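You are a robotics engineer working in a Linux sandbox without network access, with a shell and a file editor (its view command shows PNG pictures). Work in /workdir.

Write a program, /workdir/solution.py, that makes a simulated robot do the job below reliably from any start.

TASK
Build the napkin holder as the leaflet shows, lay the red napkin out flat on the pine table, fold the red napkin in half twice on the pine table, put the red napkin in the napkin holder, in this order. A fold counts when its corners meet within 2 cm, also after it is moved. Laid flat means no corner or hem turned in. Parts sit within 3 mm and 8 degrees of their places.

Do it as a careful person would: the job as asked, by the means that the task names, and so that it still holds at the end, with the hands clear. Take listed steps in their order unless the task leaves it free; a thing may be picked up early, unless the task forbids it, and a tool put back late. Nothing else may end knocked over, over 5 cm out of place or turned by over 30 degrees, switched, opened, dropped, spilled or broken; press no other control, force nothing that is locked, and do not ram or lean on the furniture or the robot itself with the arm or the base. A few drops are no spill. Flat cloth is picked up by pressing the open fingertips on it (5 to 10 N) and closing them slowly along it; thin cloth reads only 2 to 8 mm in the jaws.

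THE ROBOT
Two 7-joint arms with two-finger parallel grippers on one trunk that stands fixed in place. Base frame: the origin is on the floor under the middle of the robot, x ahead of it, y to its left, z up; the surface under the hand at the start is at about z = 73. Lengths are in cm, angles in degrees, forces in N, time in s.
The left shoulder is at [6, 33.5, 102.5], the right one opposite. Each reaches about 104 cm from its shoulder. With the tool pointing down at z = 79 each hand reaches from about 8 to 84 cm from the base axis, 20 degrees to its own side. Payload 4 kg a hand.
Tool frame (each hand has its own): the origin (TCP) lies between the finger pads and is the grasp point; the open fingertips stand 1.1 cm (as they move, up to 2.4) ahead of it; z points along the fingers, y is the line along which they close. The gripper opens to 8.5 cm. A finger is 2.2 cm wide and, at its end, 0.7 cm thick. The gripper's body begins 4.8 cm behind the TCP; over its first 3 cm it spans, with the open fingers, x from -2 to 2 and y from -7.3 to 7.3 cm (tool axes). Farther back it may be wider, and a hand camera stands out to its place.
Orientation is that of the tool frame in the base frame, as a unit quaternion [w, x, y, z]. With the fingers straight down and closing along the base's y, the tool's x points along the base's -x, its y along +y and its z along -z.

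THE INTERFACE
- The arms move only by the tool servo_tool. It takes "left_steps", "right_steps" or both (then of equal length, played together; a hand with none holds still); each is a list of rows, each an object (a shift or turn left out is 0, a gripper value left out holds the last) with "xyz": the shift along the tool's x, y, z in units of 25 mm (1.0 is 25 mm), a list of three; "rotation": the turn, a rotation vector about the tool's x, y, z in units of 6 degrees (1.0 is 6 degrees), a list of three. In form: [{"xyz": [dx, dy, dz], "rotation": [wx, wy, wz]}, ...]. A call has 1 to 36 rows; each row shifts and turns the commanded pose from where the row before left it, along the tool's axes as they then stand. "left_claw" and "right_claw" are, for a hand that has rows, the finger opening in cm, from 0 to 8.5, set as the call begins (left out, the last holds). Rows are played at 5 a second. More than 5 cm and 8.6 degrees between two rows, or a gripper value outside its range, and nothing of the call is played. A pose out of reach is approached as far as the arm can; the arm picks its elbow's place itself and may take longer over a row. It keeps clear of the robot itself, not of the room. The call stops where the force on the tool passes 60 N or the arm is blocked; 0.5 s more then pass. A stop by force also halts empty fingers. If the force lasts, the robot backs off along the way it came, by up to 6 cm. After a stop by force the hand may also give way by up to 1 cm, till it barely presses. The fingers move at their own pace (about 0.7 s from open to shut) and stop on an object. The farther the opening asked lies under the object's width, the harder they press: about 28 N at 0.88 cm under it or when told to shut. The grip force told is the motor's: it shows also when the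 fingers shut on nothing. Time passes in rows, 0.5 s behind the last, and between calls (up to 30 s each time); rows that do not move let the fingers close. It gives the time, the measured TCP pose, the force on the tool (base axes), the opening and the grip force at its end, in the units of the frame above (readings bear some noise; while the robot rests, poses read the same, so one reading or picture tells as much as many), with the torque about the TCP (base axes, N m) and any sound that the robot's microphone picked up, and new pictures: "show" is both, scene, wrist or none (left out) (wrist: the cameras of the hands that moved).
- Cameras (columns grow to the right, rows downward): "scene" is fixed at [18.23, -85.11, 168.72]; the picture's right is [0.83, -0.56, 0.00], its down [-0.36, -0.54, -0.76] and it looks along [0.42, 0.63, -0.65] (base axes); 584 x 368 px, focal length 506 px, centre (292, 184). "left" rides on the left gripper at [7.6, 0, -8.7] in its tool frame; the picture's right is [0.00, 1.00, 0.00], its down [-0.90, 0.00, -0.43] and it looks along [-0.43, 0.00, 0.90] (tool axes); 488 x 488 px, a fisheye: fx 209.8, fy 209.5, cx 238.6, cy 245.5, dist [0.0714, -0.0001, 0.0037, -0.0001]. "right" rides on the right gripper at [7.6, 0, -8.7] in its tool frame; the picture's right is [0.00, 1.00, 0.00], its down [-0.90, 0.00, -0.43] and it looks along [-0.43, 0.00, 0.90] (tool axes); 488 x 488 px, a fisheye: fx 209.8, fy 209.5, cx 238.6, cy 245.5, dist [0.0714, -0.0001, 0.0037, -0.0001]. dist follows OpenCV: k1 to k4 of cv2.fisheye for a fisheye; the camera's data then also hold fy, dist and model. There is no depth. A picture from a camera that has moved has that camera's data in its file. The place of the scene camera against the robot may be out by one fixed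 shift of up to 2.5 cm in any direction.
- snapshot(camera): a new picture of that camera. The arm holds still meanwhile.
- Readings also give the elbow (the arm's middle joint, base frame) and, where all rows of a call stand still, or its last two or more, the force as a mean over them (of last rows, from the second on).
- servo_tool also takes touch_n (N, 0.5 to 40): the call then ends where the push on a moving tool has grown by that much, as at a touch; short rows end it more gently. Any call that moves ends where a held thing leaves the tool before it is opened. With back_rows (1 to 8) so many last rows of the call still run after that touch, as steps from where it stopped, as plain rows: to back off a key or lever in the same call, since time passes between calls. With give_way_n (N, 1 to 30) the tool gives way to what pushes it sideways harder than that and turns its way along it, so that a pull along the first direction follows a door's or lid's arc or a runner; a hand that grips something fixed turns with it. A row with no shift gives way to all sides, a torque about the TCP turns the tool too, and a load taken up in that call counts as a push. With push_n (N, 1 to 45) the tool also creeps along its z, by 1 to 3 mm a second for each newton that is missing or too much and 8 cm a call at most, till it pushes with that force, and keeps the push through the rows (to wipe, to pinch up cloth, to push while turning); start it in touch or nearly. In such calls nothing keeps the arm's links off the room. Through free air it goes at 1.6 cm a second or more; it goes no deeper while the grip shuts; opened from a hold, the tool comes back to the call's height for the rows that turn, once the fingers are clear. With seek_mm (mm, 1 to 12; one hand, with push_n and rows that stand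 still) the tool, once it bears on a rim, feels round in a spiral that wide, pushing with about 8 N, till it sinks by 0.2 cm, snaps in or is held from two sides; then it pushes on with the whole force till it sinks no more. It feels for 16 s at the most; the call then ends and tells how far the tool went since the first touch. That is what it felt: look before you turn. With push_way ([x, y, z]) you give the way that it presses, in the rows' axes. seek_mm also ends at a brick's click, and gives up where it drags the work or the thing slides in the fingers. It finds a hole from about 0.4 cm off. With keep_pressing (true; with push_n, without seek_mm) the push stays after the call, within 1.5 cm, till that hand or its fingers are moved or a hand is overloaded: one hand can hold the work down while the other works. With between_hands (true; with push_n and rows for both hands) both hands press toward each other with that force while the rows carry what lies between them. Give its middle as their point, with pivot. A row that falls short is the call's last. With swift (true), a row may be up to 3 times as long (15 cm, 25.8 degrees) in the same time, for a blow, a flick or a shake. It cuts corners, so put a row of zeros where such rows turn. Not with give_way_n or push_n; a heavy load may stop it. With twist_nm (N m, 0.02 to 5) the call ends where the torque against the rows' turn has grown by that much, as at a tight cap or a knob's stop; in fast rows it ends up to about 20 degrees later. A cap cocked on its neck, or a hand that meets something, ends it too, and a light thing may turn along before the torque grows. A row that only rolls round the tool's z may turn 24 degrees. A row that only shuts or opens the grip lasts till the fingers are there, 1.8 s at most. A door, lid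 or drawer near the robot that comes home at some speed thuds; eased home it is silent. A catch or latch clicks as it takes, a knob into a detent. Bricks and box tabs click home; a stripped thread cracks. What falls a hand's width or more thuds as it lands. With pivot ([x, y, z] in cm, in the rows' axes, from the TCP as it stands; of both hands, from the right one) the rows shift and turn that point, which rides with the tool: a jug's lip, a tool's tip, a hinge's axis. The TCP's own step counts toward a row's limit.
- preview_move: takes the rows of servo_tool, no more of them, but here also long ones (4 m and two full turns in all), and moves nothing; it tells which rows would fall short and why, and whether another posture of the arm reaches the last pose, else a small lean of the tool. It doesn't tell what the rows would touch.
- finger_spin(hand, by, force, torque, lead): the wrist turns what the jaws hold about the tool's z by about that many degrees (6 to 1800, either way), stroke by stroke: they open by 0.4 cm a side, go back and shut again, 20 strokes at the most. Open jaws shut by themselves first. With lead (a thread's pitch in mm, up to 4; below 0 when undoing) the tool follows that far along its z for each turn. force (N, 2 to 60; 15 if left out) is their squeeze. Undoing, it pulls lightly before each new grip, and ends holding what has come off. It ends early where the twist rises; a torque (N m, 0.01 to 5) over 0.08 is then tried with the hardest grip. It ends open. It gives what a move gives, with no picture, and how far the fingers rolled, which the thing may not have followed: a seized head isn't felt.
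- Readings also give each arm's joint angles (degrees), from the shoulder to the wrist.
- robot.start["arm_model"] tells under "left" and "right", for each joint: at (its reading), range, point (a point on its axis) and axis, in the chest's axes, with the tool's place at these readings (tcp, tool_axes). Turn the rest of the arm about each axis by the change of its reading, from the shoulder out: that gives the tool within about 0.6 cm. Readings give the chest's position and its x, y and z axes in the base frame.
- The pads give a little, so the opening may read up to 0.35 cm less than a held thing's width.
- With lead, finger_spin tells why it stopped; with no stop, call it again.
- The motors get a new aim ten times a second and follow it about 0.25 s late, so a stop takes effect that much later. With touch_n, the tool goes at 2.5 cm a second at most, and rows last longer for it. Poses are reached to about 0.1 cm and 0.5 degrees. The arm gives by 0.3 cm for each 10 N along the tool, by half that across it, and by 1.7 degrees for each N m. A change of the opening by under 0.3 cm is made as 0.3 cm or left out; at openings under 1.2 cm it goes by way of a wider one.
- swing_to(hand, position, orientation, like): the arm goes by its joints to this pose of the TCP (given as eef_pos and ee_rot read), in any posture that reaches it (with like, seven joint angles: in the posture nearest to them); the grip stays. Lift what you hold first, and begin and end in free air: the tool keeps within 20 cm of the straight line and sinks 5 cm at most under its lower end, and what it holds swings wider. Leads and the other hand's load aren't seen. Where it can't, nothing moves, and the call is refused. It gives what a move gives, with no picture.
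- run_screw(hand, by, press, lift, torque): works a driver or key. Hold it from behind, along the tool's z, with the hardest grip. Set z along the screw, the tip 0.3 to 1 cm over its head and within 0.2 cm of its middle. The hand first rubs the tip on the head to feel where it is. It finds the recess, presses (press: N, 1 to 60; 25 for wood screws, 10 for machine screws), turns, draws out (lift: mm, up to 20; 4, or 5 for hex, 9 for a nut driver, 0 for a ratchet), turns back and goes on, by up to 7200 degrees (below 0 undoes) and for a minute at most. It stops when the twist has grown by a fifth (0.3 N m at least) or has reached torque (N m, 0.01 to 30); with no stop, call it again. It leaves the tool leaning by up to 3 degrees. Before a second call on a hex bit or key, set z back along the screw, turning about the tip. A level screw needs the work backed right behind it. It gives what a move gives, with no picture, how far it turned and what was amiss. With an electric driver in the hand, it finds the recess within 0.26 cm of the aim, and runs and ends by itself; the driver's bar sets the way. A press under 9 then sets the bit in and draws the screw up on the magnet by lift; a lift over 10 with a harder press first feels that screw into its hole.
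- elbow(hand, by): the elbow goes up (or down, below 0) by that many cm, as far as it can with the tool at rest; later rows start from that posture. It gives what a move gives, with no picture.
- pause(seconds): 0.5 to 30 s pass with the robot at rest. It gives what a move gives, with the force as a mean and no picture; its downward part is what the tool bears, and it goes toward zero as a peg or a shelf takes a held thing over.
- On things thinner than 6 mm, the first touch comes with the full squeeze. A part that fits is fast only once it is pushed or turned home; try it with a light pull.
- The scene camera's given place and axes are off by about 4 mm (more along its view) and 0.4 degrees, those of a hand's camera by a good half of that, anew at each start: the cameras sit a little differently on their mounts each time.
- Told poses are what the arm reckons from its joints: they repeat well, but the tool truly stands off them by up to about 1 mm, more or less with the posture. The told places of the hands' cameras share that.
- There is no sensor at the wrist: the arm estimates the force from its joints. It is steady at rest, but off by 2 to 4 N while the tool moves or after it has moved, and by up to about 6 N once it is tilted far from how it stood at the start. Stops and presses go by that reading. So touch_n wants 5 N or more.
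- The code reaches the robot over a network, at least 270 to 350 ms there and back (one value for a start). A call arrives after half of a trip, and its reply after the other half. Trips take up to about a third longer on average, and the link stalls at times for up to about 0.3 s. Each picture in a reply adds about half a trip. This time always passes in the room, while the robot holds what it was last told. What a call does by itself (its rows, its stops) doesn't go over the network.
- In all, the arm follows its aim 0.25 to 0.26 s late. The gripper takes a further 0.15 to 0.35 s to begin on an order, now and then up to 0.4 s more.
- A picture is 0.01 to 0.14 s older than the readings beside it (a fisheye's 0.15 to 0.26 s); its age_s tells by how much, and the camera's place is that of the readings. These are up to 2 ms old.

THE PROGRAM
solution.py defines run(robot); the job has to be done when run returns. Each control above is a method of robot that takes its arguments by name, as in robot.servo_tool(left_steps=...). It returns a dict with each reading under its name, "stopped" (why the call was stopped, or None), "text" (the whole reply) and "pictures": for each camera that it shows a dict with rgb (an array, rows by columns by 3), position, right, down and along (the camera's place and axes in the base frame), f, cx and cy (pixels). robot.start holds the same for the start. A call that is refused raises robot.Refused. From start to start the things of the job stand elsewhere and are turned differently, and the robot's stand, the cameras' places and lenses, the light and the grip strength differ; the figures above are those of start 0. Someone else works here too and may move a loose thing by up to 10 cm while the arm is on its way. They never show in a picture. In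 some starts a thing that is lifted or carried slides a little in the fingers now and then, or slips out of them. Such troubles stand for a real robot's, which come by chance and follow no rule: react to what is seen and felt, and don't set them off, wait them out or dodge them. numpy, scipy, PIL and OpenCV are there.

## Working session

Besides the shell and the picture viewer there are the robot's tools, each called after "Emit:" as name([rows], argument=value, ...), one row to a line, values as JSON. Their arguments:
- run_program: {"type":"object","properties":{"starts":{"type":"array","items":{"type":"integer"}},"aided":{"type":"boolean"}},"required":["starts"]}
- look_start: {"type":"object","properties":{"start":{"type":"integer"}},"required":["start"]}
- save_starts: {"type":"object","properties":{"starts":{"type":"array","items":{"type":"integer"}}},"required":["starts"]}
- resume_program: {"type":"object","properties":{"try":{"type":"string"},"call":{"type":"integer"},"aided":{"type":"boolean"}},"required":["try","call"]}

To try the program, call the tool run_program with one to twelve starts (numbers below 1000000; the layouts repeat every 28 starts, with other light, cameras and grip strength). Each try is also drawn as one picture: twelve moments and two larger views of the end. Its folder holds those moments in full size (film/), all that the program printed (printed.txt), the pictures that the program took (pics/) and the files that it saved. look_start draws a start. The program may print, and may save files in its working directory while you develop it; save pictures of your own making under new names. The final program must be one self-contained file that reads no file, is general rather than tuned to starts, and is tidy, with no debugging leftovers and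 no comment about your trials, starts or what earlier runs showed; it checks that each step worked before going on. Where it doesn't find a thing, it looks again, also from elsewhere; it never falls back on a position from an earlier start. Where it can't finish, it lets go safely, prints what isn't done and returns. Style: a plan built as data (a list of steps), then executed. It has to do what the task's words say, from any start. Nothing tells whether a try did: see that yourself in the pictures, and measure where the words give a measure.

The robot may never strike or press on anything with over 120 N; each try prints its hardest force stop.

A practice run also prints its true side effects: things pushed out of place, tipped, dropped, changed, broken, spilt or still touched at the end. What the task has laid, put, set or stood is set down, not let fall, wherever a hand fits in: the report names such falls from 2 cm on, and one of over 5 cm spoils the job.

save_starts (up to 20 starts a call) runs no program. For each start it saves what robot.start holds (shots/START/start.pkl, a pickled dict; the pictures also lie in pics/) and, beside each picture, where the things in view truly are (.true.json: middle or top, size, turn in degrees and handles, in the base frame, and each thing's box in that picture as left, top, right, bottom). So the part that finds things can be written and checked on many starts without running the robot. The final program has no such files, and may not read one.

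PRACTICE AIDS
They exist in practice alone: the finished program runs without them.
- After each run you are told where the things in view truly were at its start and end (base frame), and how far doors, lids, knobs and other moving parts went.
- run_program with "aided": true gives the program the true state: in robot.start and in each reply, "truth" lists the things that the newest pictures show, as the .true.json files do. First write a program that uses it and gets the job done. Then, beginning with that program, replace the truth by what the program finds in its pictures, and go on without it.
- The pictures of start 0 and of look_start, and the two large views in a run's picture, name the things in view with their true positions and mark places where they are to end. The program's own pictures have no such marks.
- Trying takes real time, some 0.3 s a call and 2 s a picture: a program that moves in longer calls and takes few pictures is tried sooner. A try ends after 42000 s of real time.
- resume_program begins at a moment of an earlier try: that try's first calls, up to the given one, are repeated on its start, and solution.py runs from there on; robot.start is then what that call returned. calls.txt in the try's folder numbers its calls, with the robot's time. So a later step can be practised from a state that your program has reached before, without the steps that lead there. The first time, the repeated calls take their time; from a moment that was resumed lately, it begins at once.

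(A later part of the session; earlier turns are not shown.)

```bash
cd /workdir && cat src/h_napkin.py
```

```text
# ---------------------------------------------------------------- seeing the napkin

CLOTH_Z = TABLE_Z + 0.15
CHECK = 3.9
SIDE = 8 * CHECK
TABLE_EDGE, TABLE_END = -42.0, 58.7


def across(v):
    """The level vector a quarter turn to the left."""
    return np.array([-v[1], v[0]])


def crossing(way, point, other_way, other_point):
    """Where two level lines meet."""
    return point + way * np.linalg.lstsq(np.column_stack([way, -other_way]), other_point - point, rcond=None)[0][0]


@dataclass(eq=False)
class Corner:
    """A pointed place of the napkin's outline; `sides` lead away from it, the cloth to the left of the first."""
    tip: np.ndarray
    sides: np.ndarray
    gap: float = 0.0
    plain: float = 0.0

    def point(self, a, b):
        return self.tip + a * self.sides[0] + b * self.sides[1]


class Spread:
    """The napkin as seen from above, on the table's level."""

    def __init__(self, views, middle, z=CLOTH_Z):
        self.grid, self.z = Grid(middle, 40, 0.125), z
        points = self.grid.points(z)
        nearness = np.array([(view.sample(view.clear, points) > 0.9) / np.linalg.norm(points - view.origin, axis=-1)
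                             for view in views])
        self.seen = nearness.max(0) > 0
        self.redness = np.choose(nearness.argmax(0), [view.sample(view.redness, points) for view in views]) * self.seen
        full = np.median(np.r_[self.redness[self.redness > 0.4], 1.0])
        red = cv2.morphologyEx(np.uint8(self.redness > 0.3 * full), cv2.MORPH_OPEN, disc(1))
        outlines = cv2.findContours(cv2.morphologyEx(red, cv2.MORPH_CLOSE, disc(6)), cv2.RETR_EXTERNAL,
                                    cv2.CHAIN_APPROX_NONE)[0]
        outline = max(outlines, key=cv2.contourArea, default=np.zeros((1, 1, 2), np.int32))
        self.cloth = cv2.drawContours(np.zeros(self.grid.shape, np.float32), [outline], 0, 1, -1)
        self.area = self.cloth.sum() * self.grid.cell ** 2
        self.outline = self.evenly(self.grid.xy(outline[:, 0, ::-1]))
        ground = cv2.morphologyEx(self.redness, cv2.MORPH_CLOSE, disc(5))
        self.lines = np.clip((ground - self.redness) / np.maximum(0.5 * ground, 0.2), 0, 1) * self.cloth

    @staticmethod
    def evenly(points):
        """A closed line, smoothed, as points a millimetre apart that run anticlockwise."""
        points = ndimage.gaussian_filter1d(points, 1.5, axis=0, mode="wrap")
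        if cv2.contourArea(np.float32(points), oriented=True) < 0:
            points = points[::-1]
        run = np.r_[0, np.cumsum(np.linalg.norm(np.diff(points, axis=0), axis=1))]
        return np.column_stack([np.interp(np.arange(0, run[-1] + 0.05, 0.1), run, values) for values in points.T])

    def value(self, image, xy):
        return ndimage.map_coordinates(image, np.moveaxis(self.grid.cells(xy), -1, 0), order=1, output=float)

    @property
    def middle(self):
        return self.grid.xy(np.argwhere(self.cloth).mean(0))

    @property
    def in_full_view(self):
        rim = self.outline[:, None] + np.array([toward(angle)[:2] for angle in range(0, 360, 90)])
        return self.area > 60 and self.value(self.seen, rim).min() > 0.5

    def inside(self, margin):
        """Points on the cloth at least this far from its outline."""
        return self.grid.xy(np.argwhere(cv2.erode(self.cloth, disc(int(margin / self.grid.cell))))[::5])

    @cached_property
    def points(self):
        """All pointed places of the outline, those most like a flat corner of the napkin first."""
        ahead, behind = (np.roll(self.outline, -shift, 0) - self.outline for shift in (25, -25))
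        angle = np.degrees(np.arctan2(ahead[:, 0] * behind[:, 1] - ahead[:, 1] * behind[:, 0], np.sum(ahead * behind, 1)))
        angle = ndimage.gaussian_filter1d(angle % 360, 2, mode="wrap")
        peaks = np.flatnonzero((angle == ndimage.minimum_filter1d(angle, 41, mode="wrap")) & (angle < 135))
        return sorted(map(self.corner_at, peaks), key=lambda corner: -corner.plain)

    def corner_at(self, index):
        runs = [self.outline.take(index + way * np.arange(7, 36), 0, mode="wrap") for way in (1, -1)]
        sides = np.array([unit(run[-10:].mean(0) - run[:10].mean(0)) for run in runs])
        tip = crossing(sides[0], runs[0].mean(0), sides[1], runs[1].mean(0))
        if norm(tip - self.outline[index]) > 1.5:
            return Corner(self.outline[index], sides, 1.5)
        corner = Corner(tip, sides, np.linalg.norm(self.outline - tip, axis=1).min())
        corner.plain = self.plainness(corner)
        return corner

    def plainness(self, corner):
        """From 0 to 1, how much a corner looks like one whole check that lies flat, with bare table round it."""
        steps = np.arange(-1.0, 5.6, 0.1)
        a, b = np.meshgrid(steps, steps, indexing="ij")
        xy = corner.point(a[..., None], b[..., None])
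        lines, cloth, seen = (self.value(image, xy) for image in (self.lines, self.cloth, self.seen))
        score = np.exp(-(corner.sides[0] @ corner.sides[1] / 0.4) ** 2 - (corner.gap / 1.0) ** 2) * seen.mean() ** 4
        for image in (lines, lines.T):
            ridge = ndimage.maximum_filter1d(image[:, (steps > 0.7) & (steps < 5.2)], 4, axis=0).mean(1)
            score *= np.max(np.minimum(ridge / 0.8, 1) * np.exp(-((steps - CHECK + 0.1) / 0.9) ** 4))
        inner = (np.minimum(a, b) > 0.6) & (np.maximum(a, b) < 2.8)
        outer = (np.minimum(a, b) < -0.5) & (np.maximum(a, b) < 4)
        return float(score * np.exp(-5 * lines[inner].mean()) * (1 - cloth[outer].mean()))

    @cached_property
    def box(self):
        """The corners, anticlockwise, of the four straight lines that best follow the outline."""
        box = cv2.boxPoints(cv2.minAreaRect(np.float32(self.outline))).astype(float)
        for _ in range(2):
            ways = [unit(side) for side in np.roll(box, -1, 0) - box]
            nearest = np.argmin([np.abs((self.outline - start) @ across(way)) for start, way in zip(box, ways)], 0)
            if np.bincount(nearest, minlength=4).min() < 20:
                break
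            lines = [cv2.fitLine(np.float32(self.outline[nearest == k]) * 5, cv2.DIST_HUBER, 0, 0.01, 0.01).reshape(2, 2)
                     for k in range(4)]
            box = np.array([crossing(*lines[k - 1], *lines[k]) for k in range(4)]) / 5
        return box

    @property
    def lengths(self):
        return np.linalg.norm(np.roll(self.box, -1, 0) - self.box, axis=1)

    @property
    def dents(self):
        """For each corner of the box, how far the outline near it strays from the box."""
        box = np.float32(self.box)
        strays = np.abs([cv2.pointPolygonTest(box, point, True) for point in self.outline.tolist()])
        distances = np.linalg.norm(self.outline - self.box[:, None], axis=-1)
        return np.maximum(distances.min(1), (strays * (distances == distances.min(0))).max(1))

    @cached_property
    def square(self):
        """Where the corners would be if all of the napkin lay as its visible checks do."""
        sides = np.roll(self.box, -1, 0) - self.box
        rough = np.degrees(np.angle(np.sum((sides @ (1, 1j)) ** 4))) / 4
        on_lines, cloth = (self.grid.xy(np.argwhere(image > 0.5)[::3]) for image in (self.lines, self.cloth))

        def beat(angle):
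            return np.exp(2j * np.pi * (on_lines @ toward(angle)[:2]) / CHECK).sum()

        yaw = max(rough + np.arange(-12, 12, 0.5), key=lambda angle: abs(beat(angle)) + abs(beat(angle + 90)))
        axes, middle = np.array([toward(yaw)[:2], toward(yaw + 90)[:2]]), []
        for axis in axes:
            along = cloth @ axis
            nearest = along.mean() + wrap(np.angle(beat(heading(axis))) / (2 * np.pi) * CHECK - along.mean(), CHECK)
            middle.append(min(nearest + CHECK * np.array([0, -1, 1]), key=lambda m: np.sum(np.abs(along - m) > SIDE / 2 + 0.4)))
        return (middle + SIDE / 2 * np.array([(1, 1), (-1, 1), (-1, -1), (1, -1)])) @ axes

    def shortfall(self):
        """The point of the whole napkin's rim that is farthest from any cloth, and the outline's point nearest to it."""
        rim = np.concatenate(np.linspace(self.square, np.roll(self.square, -1, 0), 12, endpoint=False))
        distances = np.linalg.norm(rim[:, None] - self.outline, axis=-1)
        worst = np.argmax(distances.min(1))
        return rim[worst], self.outline[distances[worst].argmin()]

    def is_box(self, short, long, slack):
        """Whether the outline is a clean rectangle of this size."""
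        return np.abs(np.sort(self.lengths) - (short, short, long, long)).max() < slack and self.dents.max() < slack

    @property
    def is_flat(self):
        return self.is_box(SIDE - 0.3, SIDE - 0.3, 1.1) and norm(np.subtract(*self.shortfall())) < 1.4

    @property
    def is_halved(self):
        return self.is_box(15.0, 30.3, 2.0)

    @property
    def is_quartered(self):
        return self.is_box(15.2, 15.2, 2.0)

    @property
    def is_folded(self):
        return self.is_box(SIDE / 2, SIDE, 4) or self.is_box(SIDE / 2, SIDE / 2, 4)

    def lies_as_in(self, view):
        """Whether another picture shows cloth just inside this outline and none just outside it."""
        ways = np.roll(self.outline, -5, 0) - np.roll(self.outline, 5, 0)
        inward = np.c_[-ways[:, 1], ways[:, 0], 0 * ways[:, 0]] / np.linalg.norm(ways, axis=1)[:, None]
        inner, outer = (np.c_[self.outline, np.full(len(ways), self.z)] + side * inward for side in (1.0, -1.3))
        seen = np.minimum(view.sample(view.clear, inner), view.sample(view.clear, outer)) > 0.9
        seen &= np.linalg.norm(inner - view.origin, axis=1) < 2.2 * (view.origin[2] - self.z)
        agree = view.sample(view.redness, inner) - view.sample(view.redness, outer) > 0.25
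        dbg('lies', seen.sum(), round(agree[seen].mean(), 2))
        return np.sum(agree & seen) >= 0.45 * seen.sum()

    def hems(self):
        """Places along the outline, as straight `Corner`s, scored by how much they look like a flat hem."""
        along, inward = np.meshgrid(np.arange(-2.5, 2.6, 0.1), np.arange(0.6, 4.8, 0.1), indexing="ij")
        for index in range(0, len(self.outline), 15):
            run = self.outline.take(index + np.arange(-20, 21), 0, mode="wrap")
            way = unit(run[-1] - run[0])
            hem = Corner(run[20], np.array([way, across(way)]))
            lines = self.value(self.lines, hem.point(along[..., None], inward[..., None]))
            rung = ndimage.maximum_filter1d(lines[:, :24], 4, axis=0).mean(1).max()
            rail = ndimage.maximum_filter1d(lines[:, 26:], 4, axis=1).mean(0).max()
            bend = np.abs((run - run.mean(0)) @ across(way)).max()
            hem.plain = rung * rail * np.exp(-5 * max(lines[:, :24].mean() - 0.15, 0) - (bend / 0.5) ** 2)
            yield hem


def table_edge(view, middle, inward, half):
    """A point on the table's edge near `middle` and the heading from there on to the table; None if no edge shows."""
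    best = (12.0, None)
    us, vs = np.arange(-7, 7, 0.15), np.arange(-half, half, 0.5)
    for yaw in inward + np.arange(-6, 6.1, 0.25):
        points = at(middle, TABLE_Z) + us[:, None, None] * toward(yaw) + vs[:, None] * toward(yaw + 90)
        sharp, soft = (ndimage.gaussian_filter1d(view.sample(view.rgb, points)[..., 0], blur, axis=0, order=1) / 0.15
                       for blur in (2, 8))
        seen = ndimage.minimum_filter1d(view.sample(view.clear, points), 9, axis=0) > 0.9
        score = np.sum((sharp - soft) * seen, 1) / np.maximum(seen.sum(1), 30)
        if score.max() > best[0]:
            best = (score.max(), (at(middle, TABLE_Z) + us[score.argmax()] * toward(yaw), yaw))
    return best[1]
```

```bash
cd /workdir && cat src/i_cloth.py
```

```text
# ---------------------------------------------------------------- handling cloth

PINCH, BITE = 4.0, 2.8
WORK_MIDDLE = (-20.0, 37.0)
LANE = WORK_MIDDLE[1]
FAR_ROW = -6.0
OVERSHOOT, SLACK = 2.0, 7.0
SWAYS = rotation([(roll, pitch, 0) for pitch, roll in sorted(itertools.product(range(-60, 61, 2), range(-45, 46, 3)),
                                                             key=lambda sway: sway[0] ** 2 + 4 * sway[1] ** 2)])


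@dataclass(eq=False)
class Hold:
    """Where the fingers stand, and the line along which they close, to pinch up cloth near a point of its edge."""
    point: np.ndarray
    closing: np.ndarray
    worth: float = 0.0
    edge: np.ndarray = None


def touching(xy, R, opening, z=TABLE_Z):
    """The TCP's place at which the lowest edge of the fingertips touches a level at this point."""
    low = fingertip(opening) * R[:, 2] - 1.1 * np.clip(R[2, 0] / 0.15, -1, 1) * R[:, 0]
    tips = block((-1.1, 1.1), (-opening / 2 - 0.7, opening / 2 + 0.7), [fingertip(opening)]) @ R.T
    return at(np.asarray(xy)[:2] - low[:2], z - tips[:, 2].min())


def gripper_points(p, R, opening):
    boxes = [block(*(np.linspace(low, high, 4) for low, high in box.T)) for box in gripper_boxes(opening)]
    points = np.concatenate(boxes)
    return np.r_[points, points * (1, -1, 1)] @ R.T + p


def apart(left, right):
    """Whether the hands keep clear of each other at these poses, with the arms uncrossed."""
    gap = gripper_gaps((gripper_points(*left, PINCH) - right[0]) @ right[1], gripper_boxes(PINCH)).min()
    order = wrap(bearing("right", wrist_of(*left)) - bearing("right", wrist_of(*right)))
    beyond = norm((wrist_of(*left) - SHOULDER["right"])[:2]) - norm((wrist_of(*right) - SHOULDER["right"])[:2])
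    return gap > 2.5 and (order > 5 or beyond > 15 and order > -14)


def downward(R):
    return (-UP @ R).tolist()


def swayed(hand, tip, R, yaw):
    """The pose with the shut fingertips at a point, swayed from R, by choice along `yaw`, no more than reach needs."""
    attitudes = turn(UP, yaw) @ SWAYS @ turn(UP, -yaw) @ R
    wrists = tip - (WRIST_TO_TCP + fingertip(0)) * attitudes[:, :, 2]
    reach = np.linalg.norm(wrists - SHOULDER[hand], axis=1)
    R = attitudes[np.max([reach - WRIST_REACH + 2, 33 - reach, 25 - wrists[:, 0], 0 * reach], 0).argmin()]
    return tip - fingertip(0) * R[:, 2], R


class Bar:
    """Both hands with cloth between them, moved as one by stages: their middle in the table's axes, height, heading."""

    def __init__(self, rig, table):
        self.rig, self.table = rig, table
        left, right = self.tips()
        self.width, yaw = norm(left - right), heading(left - right) - 90
        self.attitudes = {hand: turn(UP, -yaw) @ rig.pose(hand)[1] for hand in HANDS}
        self.stage = np.array([*table.local((left + right) / 2), left[2] - TABLE_Z, wrap(yaw - table.yaw)])

    def tips(self):
        return [p + fingertip(0) * R[:, 2] for p, R in map(self.rig.pose, HANDS)]

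    def pose(self, hand, u, v, height, angle):
        yaw = self.table.yaw + angle
        tip = self.table.point(u, v, TABLE_Z + height) + toward(yaw + (90 if hand == "left" else -90)) * self.width / 2
        return swayed(hand, tip, turn(UP, yaw) @ self.attitudes[hand], yaw)

    def go(self, *stages, **options):
        way = []
        for stage in np.array(stages, float):
            count = int(max(abs(stage[3] - self.stage[3]) / 15, norm(stage[:3] - self.stage[:3]) / 10)) + 1
            way, self.stage = way + list(np.linspace(self.stage, stage, count + 1)[1:]), stage
        stopped = self.rig.follow({hand: [self.pose(hand, *stage) for stage in way] for hand in HANDS}, **options)
        if stopped: dbg('STOP', stopped[:60], self.stage)
        return stopped

    def lift(self, height, **options):
        return self.go((*self.stage[:2], height, self.stage[3]), **options)

    def stretch(self, width):
        """Draws the hands apart to that width, or till the cloth is taut."""
        if width > self.width:
            self.width = width
            if self.go(self.stage, step=0.3, touch_n=5):
                self.width = norm(np.subtract(*self.tips())) - 0.8


class Hands:
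    """Pinching, pressing and dragging cloth on the table beside the holder."""

    def __init__(self, rig, builder):
        self.rig, self.builder, self.spread = rig, builder, None

    @cached_property
    def table(self):
        frame = self.builder.frame
        for place in ((-26, 35), (-20, 28), (-32, 40)):
            if edge := table_edge(self.view_from(frame.point(*place)), frame.point(TABLE_EDGE, 35), frame.yaw, 20):
                point, yaw = edge
                return Holder((point - TABLE_EDGE * toward(yaw) - 35 * toward(yaw + 90))[:2], yaw)
        raise Trouble("the table's edge isn't to be seen")

    def spot(self, u, v):
        return self.table.point(u, v)[:2]

    def way(self, angle):
        return toward(self.table.yaw + angle)[:2]

    def view_from(self, xy, height=110.0):
        """A picture from the left hand's camera, with the right hand out of the way."""
        rig, frame = self.rig, self.builder.frame
        aside = drawn_in("right", frame.point(-22, -20, 98), attitude(15, 10, 15))
        if rig.place("right")[1] > aside[1] + 2:
            rig.travel("right", aside, attitude(15, 10, 15), height=92)
        rig.unwind("right", 75)
        cramped = max(38 - norm((at(xy, 0) - SHOULDER["left"])[:2]), 0)
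        return rig.look_down("left", at(xy, height) + cramped * toward(frame.yaw), frame.yaw, 7 - min(2 * cramped, 13), WIDE)

    def look(self, around=None, z=CLOTH_Z, height=110.0):
        """The napkin, seen whole from above."""
        spots = [self.spot(*place) for place in ((8, 34), WORK_MIDDLE, (-15, 5), (20, 40))]
        spots = ([] if around is None else [around]) + spots
        for attempt in range(8):
            middle = spots.pop(0)
            view = self.view_from(middle - self.way(0), height)
            spread = Spread([view], middle, z)
            dbg_look(spread, view)
            if spread.area > 60 and norm(spread.middle - middle) < (10 if spread.in_full_view else 2 * (attempt > 1)):
                self.spread = spread
                return spread
            spots, height = [spread.middle] + spots if spread.area > 30 else spots + [middle], 110.0
        raise Trouble("the napkin isn't to be seen")

    def stands(self, hand, xy, closing, opening=PINCH):
        """(cost, place, attitude) for either way round to set both fingertips down at a point, where in reach."""
        z = HOLDER_TOP if np.abs(self.builder.holder.local(xy)).max() < HOLDER_HALF - 3 else TABLE_Z
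        obstacles, found = self.builder.obstacles(), []
        obstacles = obstacles[(np.linalg.norm(obstacles[:, :2] - xy, axis=1) < 32) & (obstacles[:, 2] > z + 0.1)]
        for yaw in heading(closing) + np.array([-90, 90]):
            for lean in sorted(range(-25, 46, 5), key=abs):
                R = attitude(yaw, lean, yaw)
                p = touching(xy, R, opening, z)
                room = gripper_gaps((obstacles - p) @ R, gripper_boxes(opening)).min(initial=9)
                if room > 0.6 and all(reachable(hand, p + lift * UP, R, WRIST_REACH - 0.7) for lift in (0, 3)):
                    found.append(((lean / 25) ** 2 + (wrap(yaw - bearing(hand, p)) / 90) ** 2, p, R))
                    break
        return sorted(found, key=lambda stand: stand[0])

    def plan_pair(self, pair, opening=PINCH):
        """Each hand's pose at its hold, such that the hands can then turn to stand side by side, or None."""
        spin, options = wrap(self.table.yaw + 90 - heading(pair[0].point - pair[1].point)), []
        for hand, hold, side in zip(HANDS, pair, (90, -90)):
            middle = bearing(hand, self.spot(*WORK_MIDDLE) + 15 * self.way(side))
            options.append([(cost + ((wrap(split_attitude(R)[0] - middle) + spin) / 100) ** 4, (p, R))
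                            for cost, p, R in self.stands(hand, hold.point, hold.closing, opening)])
        plans = [(left[0] + right[0], {"left": left[1], "right": right[1]})
                 for left, right in itertools.product(*options) if apart(left[1], right[1])]
        return min(plans, key=lambda plan: plan[0], default=(0, None))[1]

    def hover(self, poses, opening):
        """Brings the hands over their poses; tells whether they got there and the napkin still lies as last seen."""
        rig = self.rig
        stopped = any(rig.follow({hand: rig.over(hand, p + 4 * UP, R, 88.0)}, claws={hand: opening})
                      for hand, (p, R) in poses.items())
        if stopped or not self.spread.lies_as_in(rig.view("left")):
            self.rise(poses)
            return False
        return True

    def press(self, hand, p, R, force):
        """Sets the hovering fingertips down where `touching` has put them, and presses."""
        self.rig.move(hand, p + 0.7 * UP, R, step=1.5)
        self.rig.stay([hand], 5, push_n=force, push_way=downward(R))

    def has_cloth(self, hand):
        return self.rig.opening(hand) > 0.1

    def pinch_up(self, poses, opening=PINCH, force=7.0, widths=(0.1, 2.0)):
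        """Pinches up the cloth with each of the hands; tells whether they all have it."""
        rig = self.rig
        if not self.hover(poses, opening):
            return False
        for hand, (p, R) in poses.items():
            self.press(hand, p, R, force)
        rig.stay(poses, 4, claw=0, push_n=force)
        rig.follow({hand: [(rig.place(hand) + UP, None)] for hand in poses}, step=1)
        dbg('pinched', [rig.opening(hand) for hand in poses])
        if all(widths[0] < rig.opening(hand) < widths[1] for hand in poses):
            return True
        self.release(poses, opening)
        return False

    def rise(self, hands, by=8.0):
        poses = {hand: self.rig.pose(hand) for hand in hands}
        self.rig.follow({hand: [(p + 2 * UP, R), (drawn_in(hand, p + by * UP, R), R)] for hand, (p, R) in poses.items()},
                        step=2.5)

    def release(self, hands, opening=PINCH):
        self.rig.stay(hands, 4, claw=opening)
        self.rise(hands)

    def fetch(self, spread):
        """Slides the napkin to where both hands reach it."""
        by = self.spot(*WORK_MIDDLE) - spread.middle
        corners = [corner.point(3.5, 3.5) for corner in spread.points if corner.plain > 0.4]
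        ahead = [point for point in corners if unit(point - spread.middle) @ unit(by) > 0.3]
        inner = sorted(spread.inside(2.75), key=lambda point: 2 * abs((point - spread.middle) @ across(by)) - point @ by)
        for point in ahead + inner[::5]:
            for _, p, R in self.stands("left", point, across(toward(bearing("left", point))), 0.0):
                if reachable("left", p + at(by, 0), R):
                    if self.hover({"left": (p, R)}, 0.0):
                        self.press("left", p, R, 6.0)
                        self.rig.shift("left", at(by, 0), step=1.8, push_n=6.0, push_way=downward(R))
                        self.rise(["left"])
                    return
        raise Trouble("the napkin is out of reach")


class Spreader(Hands):
    """Lifts the napkin by one hem, lays it with that hem over the table's front edge and draws it back."""

    def holds(self, spread):
        found = []
        for corner in spread.points:
            inward = unit(corner.sides.sum(0))
            tip = corner.tip + corner.gap * inward * (corner.plain < 0.25)
            worth = 0.5 + 2 * corner.plain
            if corner.sides[0] @ corner.sides[1] > 0.6:
                found.append(Hold(tip + BITE * inward, inward, worth, tip))
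            else:
                found += [Hold(tip + BITE * side + 1.0 * sign * across(side), side, worth, tip)
                          for side, sign in zip(corner.sides, (1, -1))]
        return found + [Hold(hem.point(0, BITE), hem.sides[1], 0.8 * hem.plain, hem.tip) for hem in spread.hems()]

    def pairs(self, spread, facing):
        """Pairs of holds for the left and the right hand, the most promising first."""
        def promise(left, right):
            span = left.edge - right.edge
            inward = -across(unit(span))
            offsets = (spread.outline - right.edge) @ inward
            overhang = min(-offsets.min(), offsets.max() + 12 * (facing is None))
            square = abs(left.closing @ inward) + abs(right.closing @ inward)
            between = np.linalg.norm(edges - left.edge, axis=1) + np.linalg.norm(edges - right.edge, axis=1) < norm(span) + 0.5
            hem = np.minimum(worths[between], 0.4).sum() / 3
            wanted = 0 if facing is None else 3 * unit((left.edge + right.edge) / 2 - middle) @ facing + hem
            return (left.worth + right.worth + min(norm(span), 29) / 12 - max(norm(span) - 32, 0) / 2
                    - overhang / 8 + square / 2 + wanted)

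        middle, holds = spread.middle, self.holds(spread)
        edges, worths = np.array([hold.edge for hold in holds]), np.array([hold.worth for hold in holds])
        pairs = [pair for pair in itertools.permutations(holds, 2)
                 if norm(pair[0].point - pair[1].point) > 12 and unit(pair[0].point - pair[1].point) @ self.way(110) > -0.1]
        return sorted(((promise(*pair), pair) for pair in pairs), key=lambda item: -item[0])

    def lay_over_edge(self):
        """Lifts the pinched napkin, pulls it taut and lays it toward the robot; a bunched one stays short of the edge."""
        bar = Bar(self.rig, self.table)
        u, v, _, angle = bar.stage
        bar.go((u, v, 12, angle), (-18, (v + LANE) / 2, 32, angle), (-16, LANE, 33, 0), step=2.5)
        bar.stretch(SIDE - 2.2)
        bar.go((0, LANE, 32, 0), (-3, LANE, 27, 0), (-9, LANE, 23, 0), (-22, LANE, 13, 0), step=2.0)
        laid = Spread([self.rig.view(hand) for hand in HANDS], self.spot(*WORK_MIDDLE))
        band = np.array([self.spot(u, LANE + v) for u in range(-15, -9) for v in range(-11, 12)])
        dbg('band', round(laid.value(laid.cloth, band).mean(), 2), round(laid.value(laid.seen, band).mean(), 2), round(bar.width, 1))
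        safe = laid.value(laid.cloth, band).mean() > 0.65 and bar.width > 21 and all(map(self.has_cloth, HANDS))
        bar.go((TABLE_EDGE - OVERSHOOT, LANE, 2.2, 0) if safe else (TABLE_EDGE + 10, LANE, 1, 0), step=2.0)
        self.release(HANDS)
        return safe

    def draw_back(self, spread):
        """Presses on the napkin's far corners, lets it down over the edge a little and draws it on to the table."""
        points = [max(spread.inside(1.75), key=lambda point: point @ self.way(angle)) for angle in (40, -40)]
        rows = self.table.local(points)[:, 0]
        by, slack = self.way(0) * (FAR_ROW - rows.max()), self.way(0) * np.clip(rows.min() - TABLE_EDGE - 6, 0, SLACK)
        poses = {}
        for hand, point in zip(HANDS, points):
            stands = self.stands(hand, point + by, across(toward(bearing(hand, point + by))), 0.0)
            if not stands or not reachable(hand, stands[0][1] - at(by, 0), stands[0][2]):
                return self.fetch(spread)
            poses[hand] = stands[0][1] - at(by, 0), stands[0][2]
        if not apart(*poses.values()):
            return self.fetch(spread)
        if not self.hover(poses, 0.0):
            return None
        for hand in HANDS:
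            self.press(hand, *poses[hand], 6.0)
        for shift in (-slack, slack + by):
            self.rig.follow({hand: [(self.rig.place(hand) + at(shift, 0), None)] for hand in HANDS}, step=1.5, push_n=6.0)
        self.rise(HANDS)

    def shake_out(self, spread):
        """Lifts the top layer by one corner, so that the napkin falls open, and lays it toward the robot."""
        for corner in spread.points:
            inward = unit(corner.sides.sum(0))
            for _, p, R in self.stands("left", corner.tip + 3.6 * inward, inward, 3.0)[:1]:
                if self.pinch_up({"left": (p, R)}, 3.0, 6.0):
                    stages = ((-18, 46), (-6, 46), (-8, 38), (-20, 18), (-36, 1.2))
                    tips = [p + 10 * UP] + [self.table.point(u, LANE, TABLE_Z + height) for u, height in stages]
                    self.rig.follow({"left": [swayed("left", tip, R, self.table.yaw) for tip in tips]}, step=2.5)
                    self.release(["left"])
                return
        self.fetch(spread)

    def spread_once(self, spread, facing=None):
        pairs = self.pairs(spread, facing)
        far = norm(spread.middle - self.spot(*WORK_MIDDLE)) > 14
        for promise, pair in pairs[:80 * (not far)]:
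            if poses := self.plan_pair(pair):
                dbg_pair(pair)
                if self.pinch_up(poses) and self.lay_over_edge():
                    self.draw_back(self.look(self.spot(-29, LANE)))
                return
        self.fetch(spread)

    def lay_flat(self):
        """Works on the napkin till it lies flat within both hands' reach."""
        middle, areas = self.spot(*WORK_MIDDLE), []
        for attempt in range(20):
            self.rig.unwind("left", 65)
            spread = self.look(middle if attempt else self.spread and self.spread.middle)
            if spread.is_flat and norm(spread.middle - middle) < 10:
                return True
            in_holder = np.abs(self.builder.holder.local(spread.outline)).max(1).min() < HOLDER_HALF
            stuck = len(areas) > 3 and max(spread.area, *areas[-3:]) < min(1.1 * max(areas[:-3]), 0.8 * SIDE ** 2)
            if not in_holder and (spread.is_flat or norm(spread.middle - middle) > 14):
                self.fetch(spread)
            elif in_holder or spread.is_folded or stuck:
                self.shake_out(spread)
                areas = []
            else:
                if spread.area > 0.8 * SIDE ** 2:
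                    facing = self.way(0 if len(areas) % 4 == 3 else -90)
                else:
                    facing = unit(unit(spread.points[0].tip - spread.middle) + self.way(0) / 2) if areas else None
                self.spread_once(spread, facing)
                areas.append(spread.area)
        return False
```

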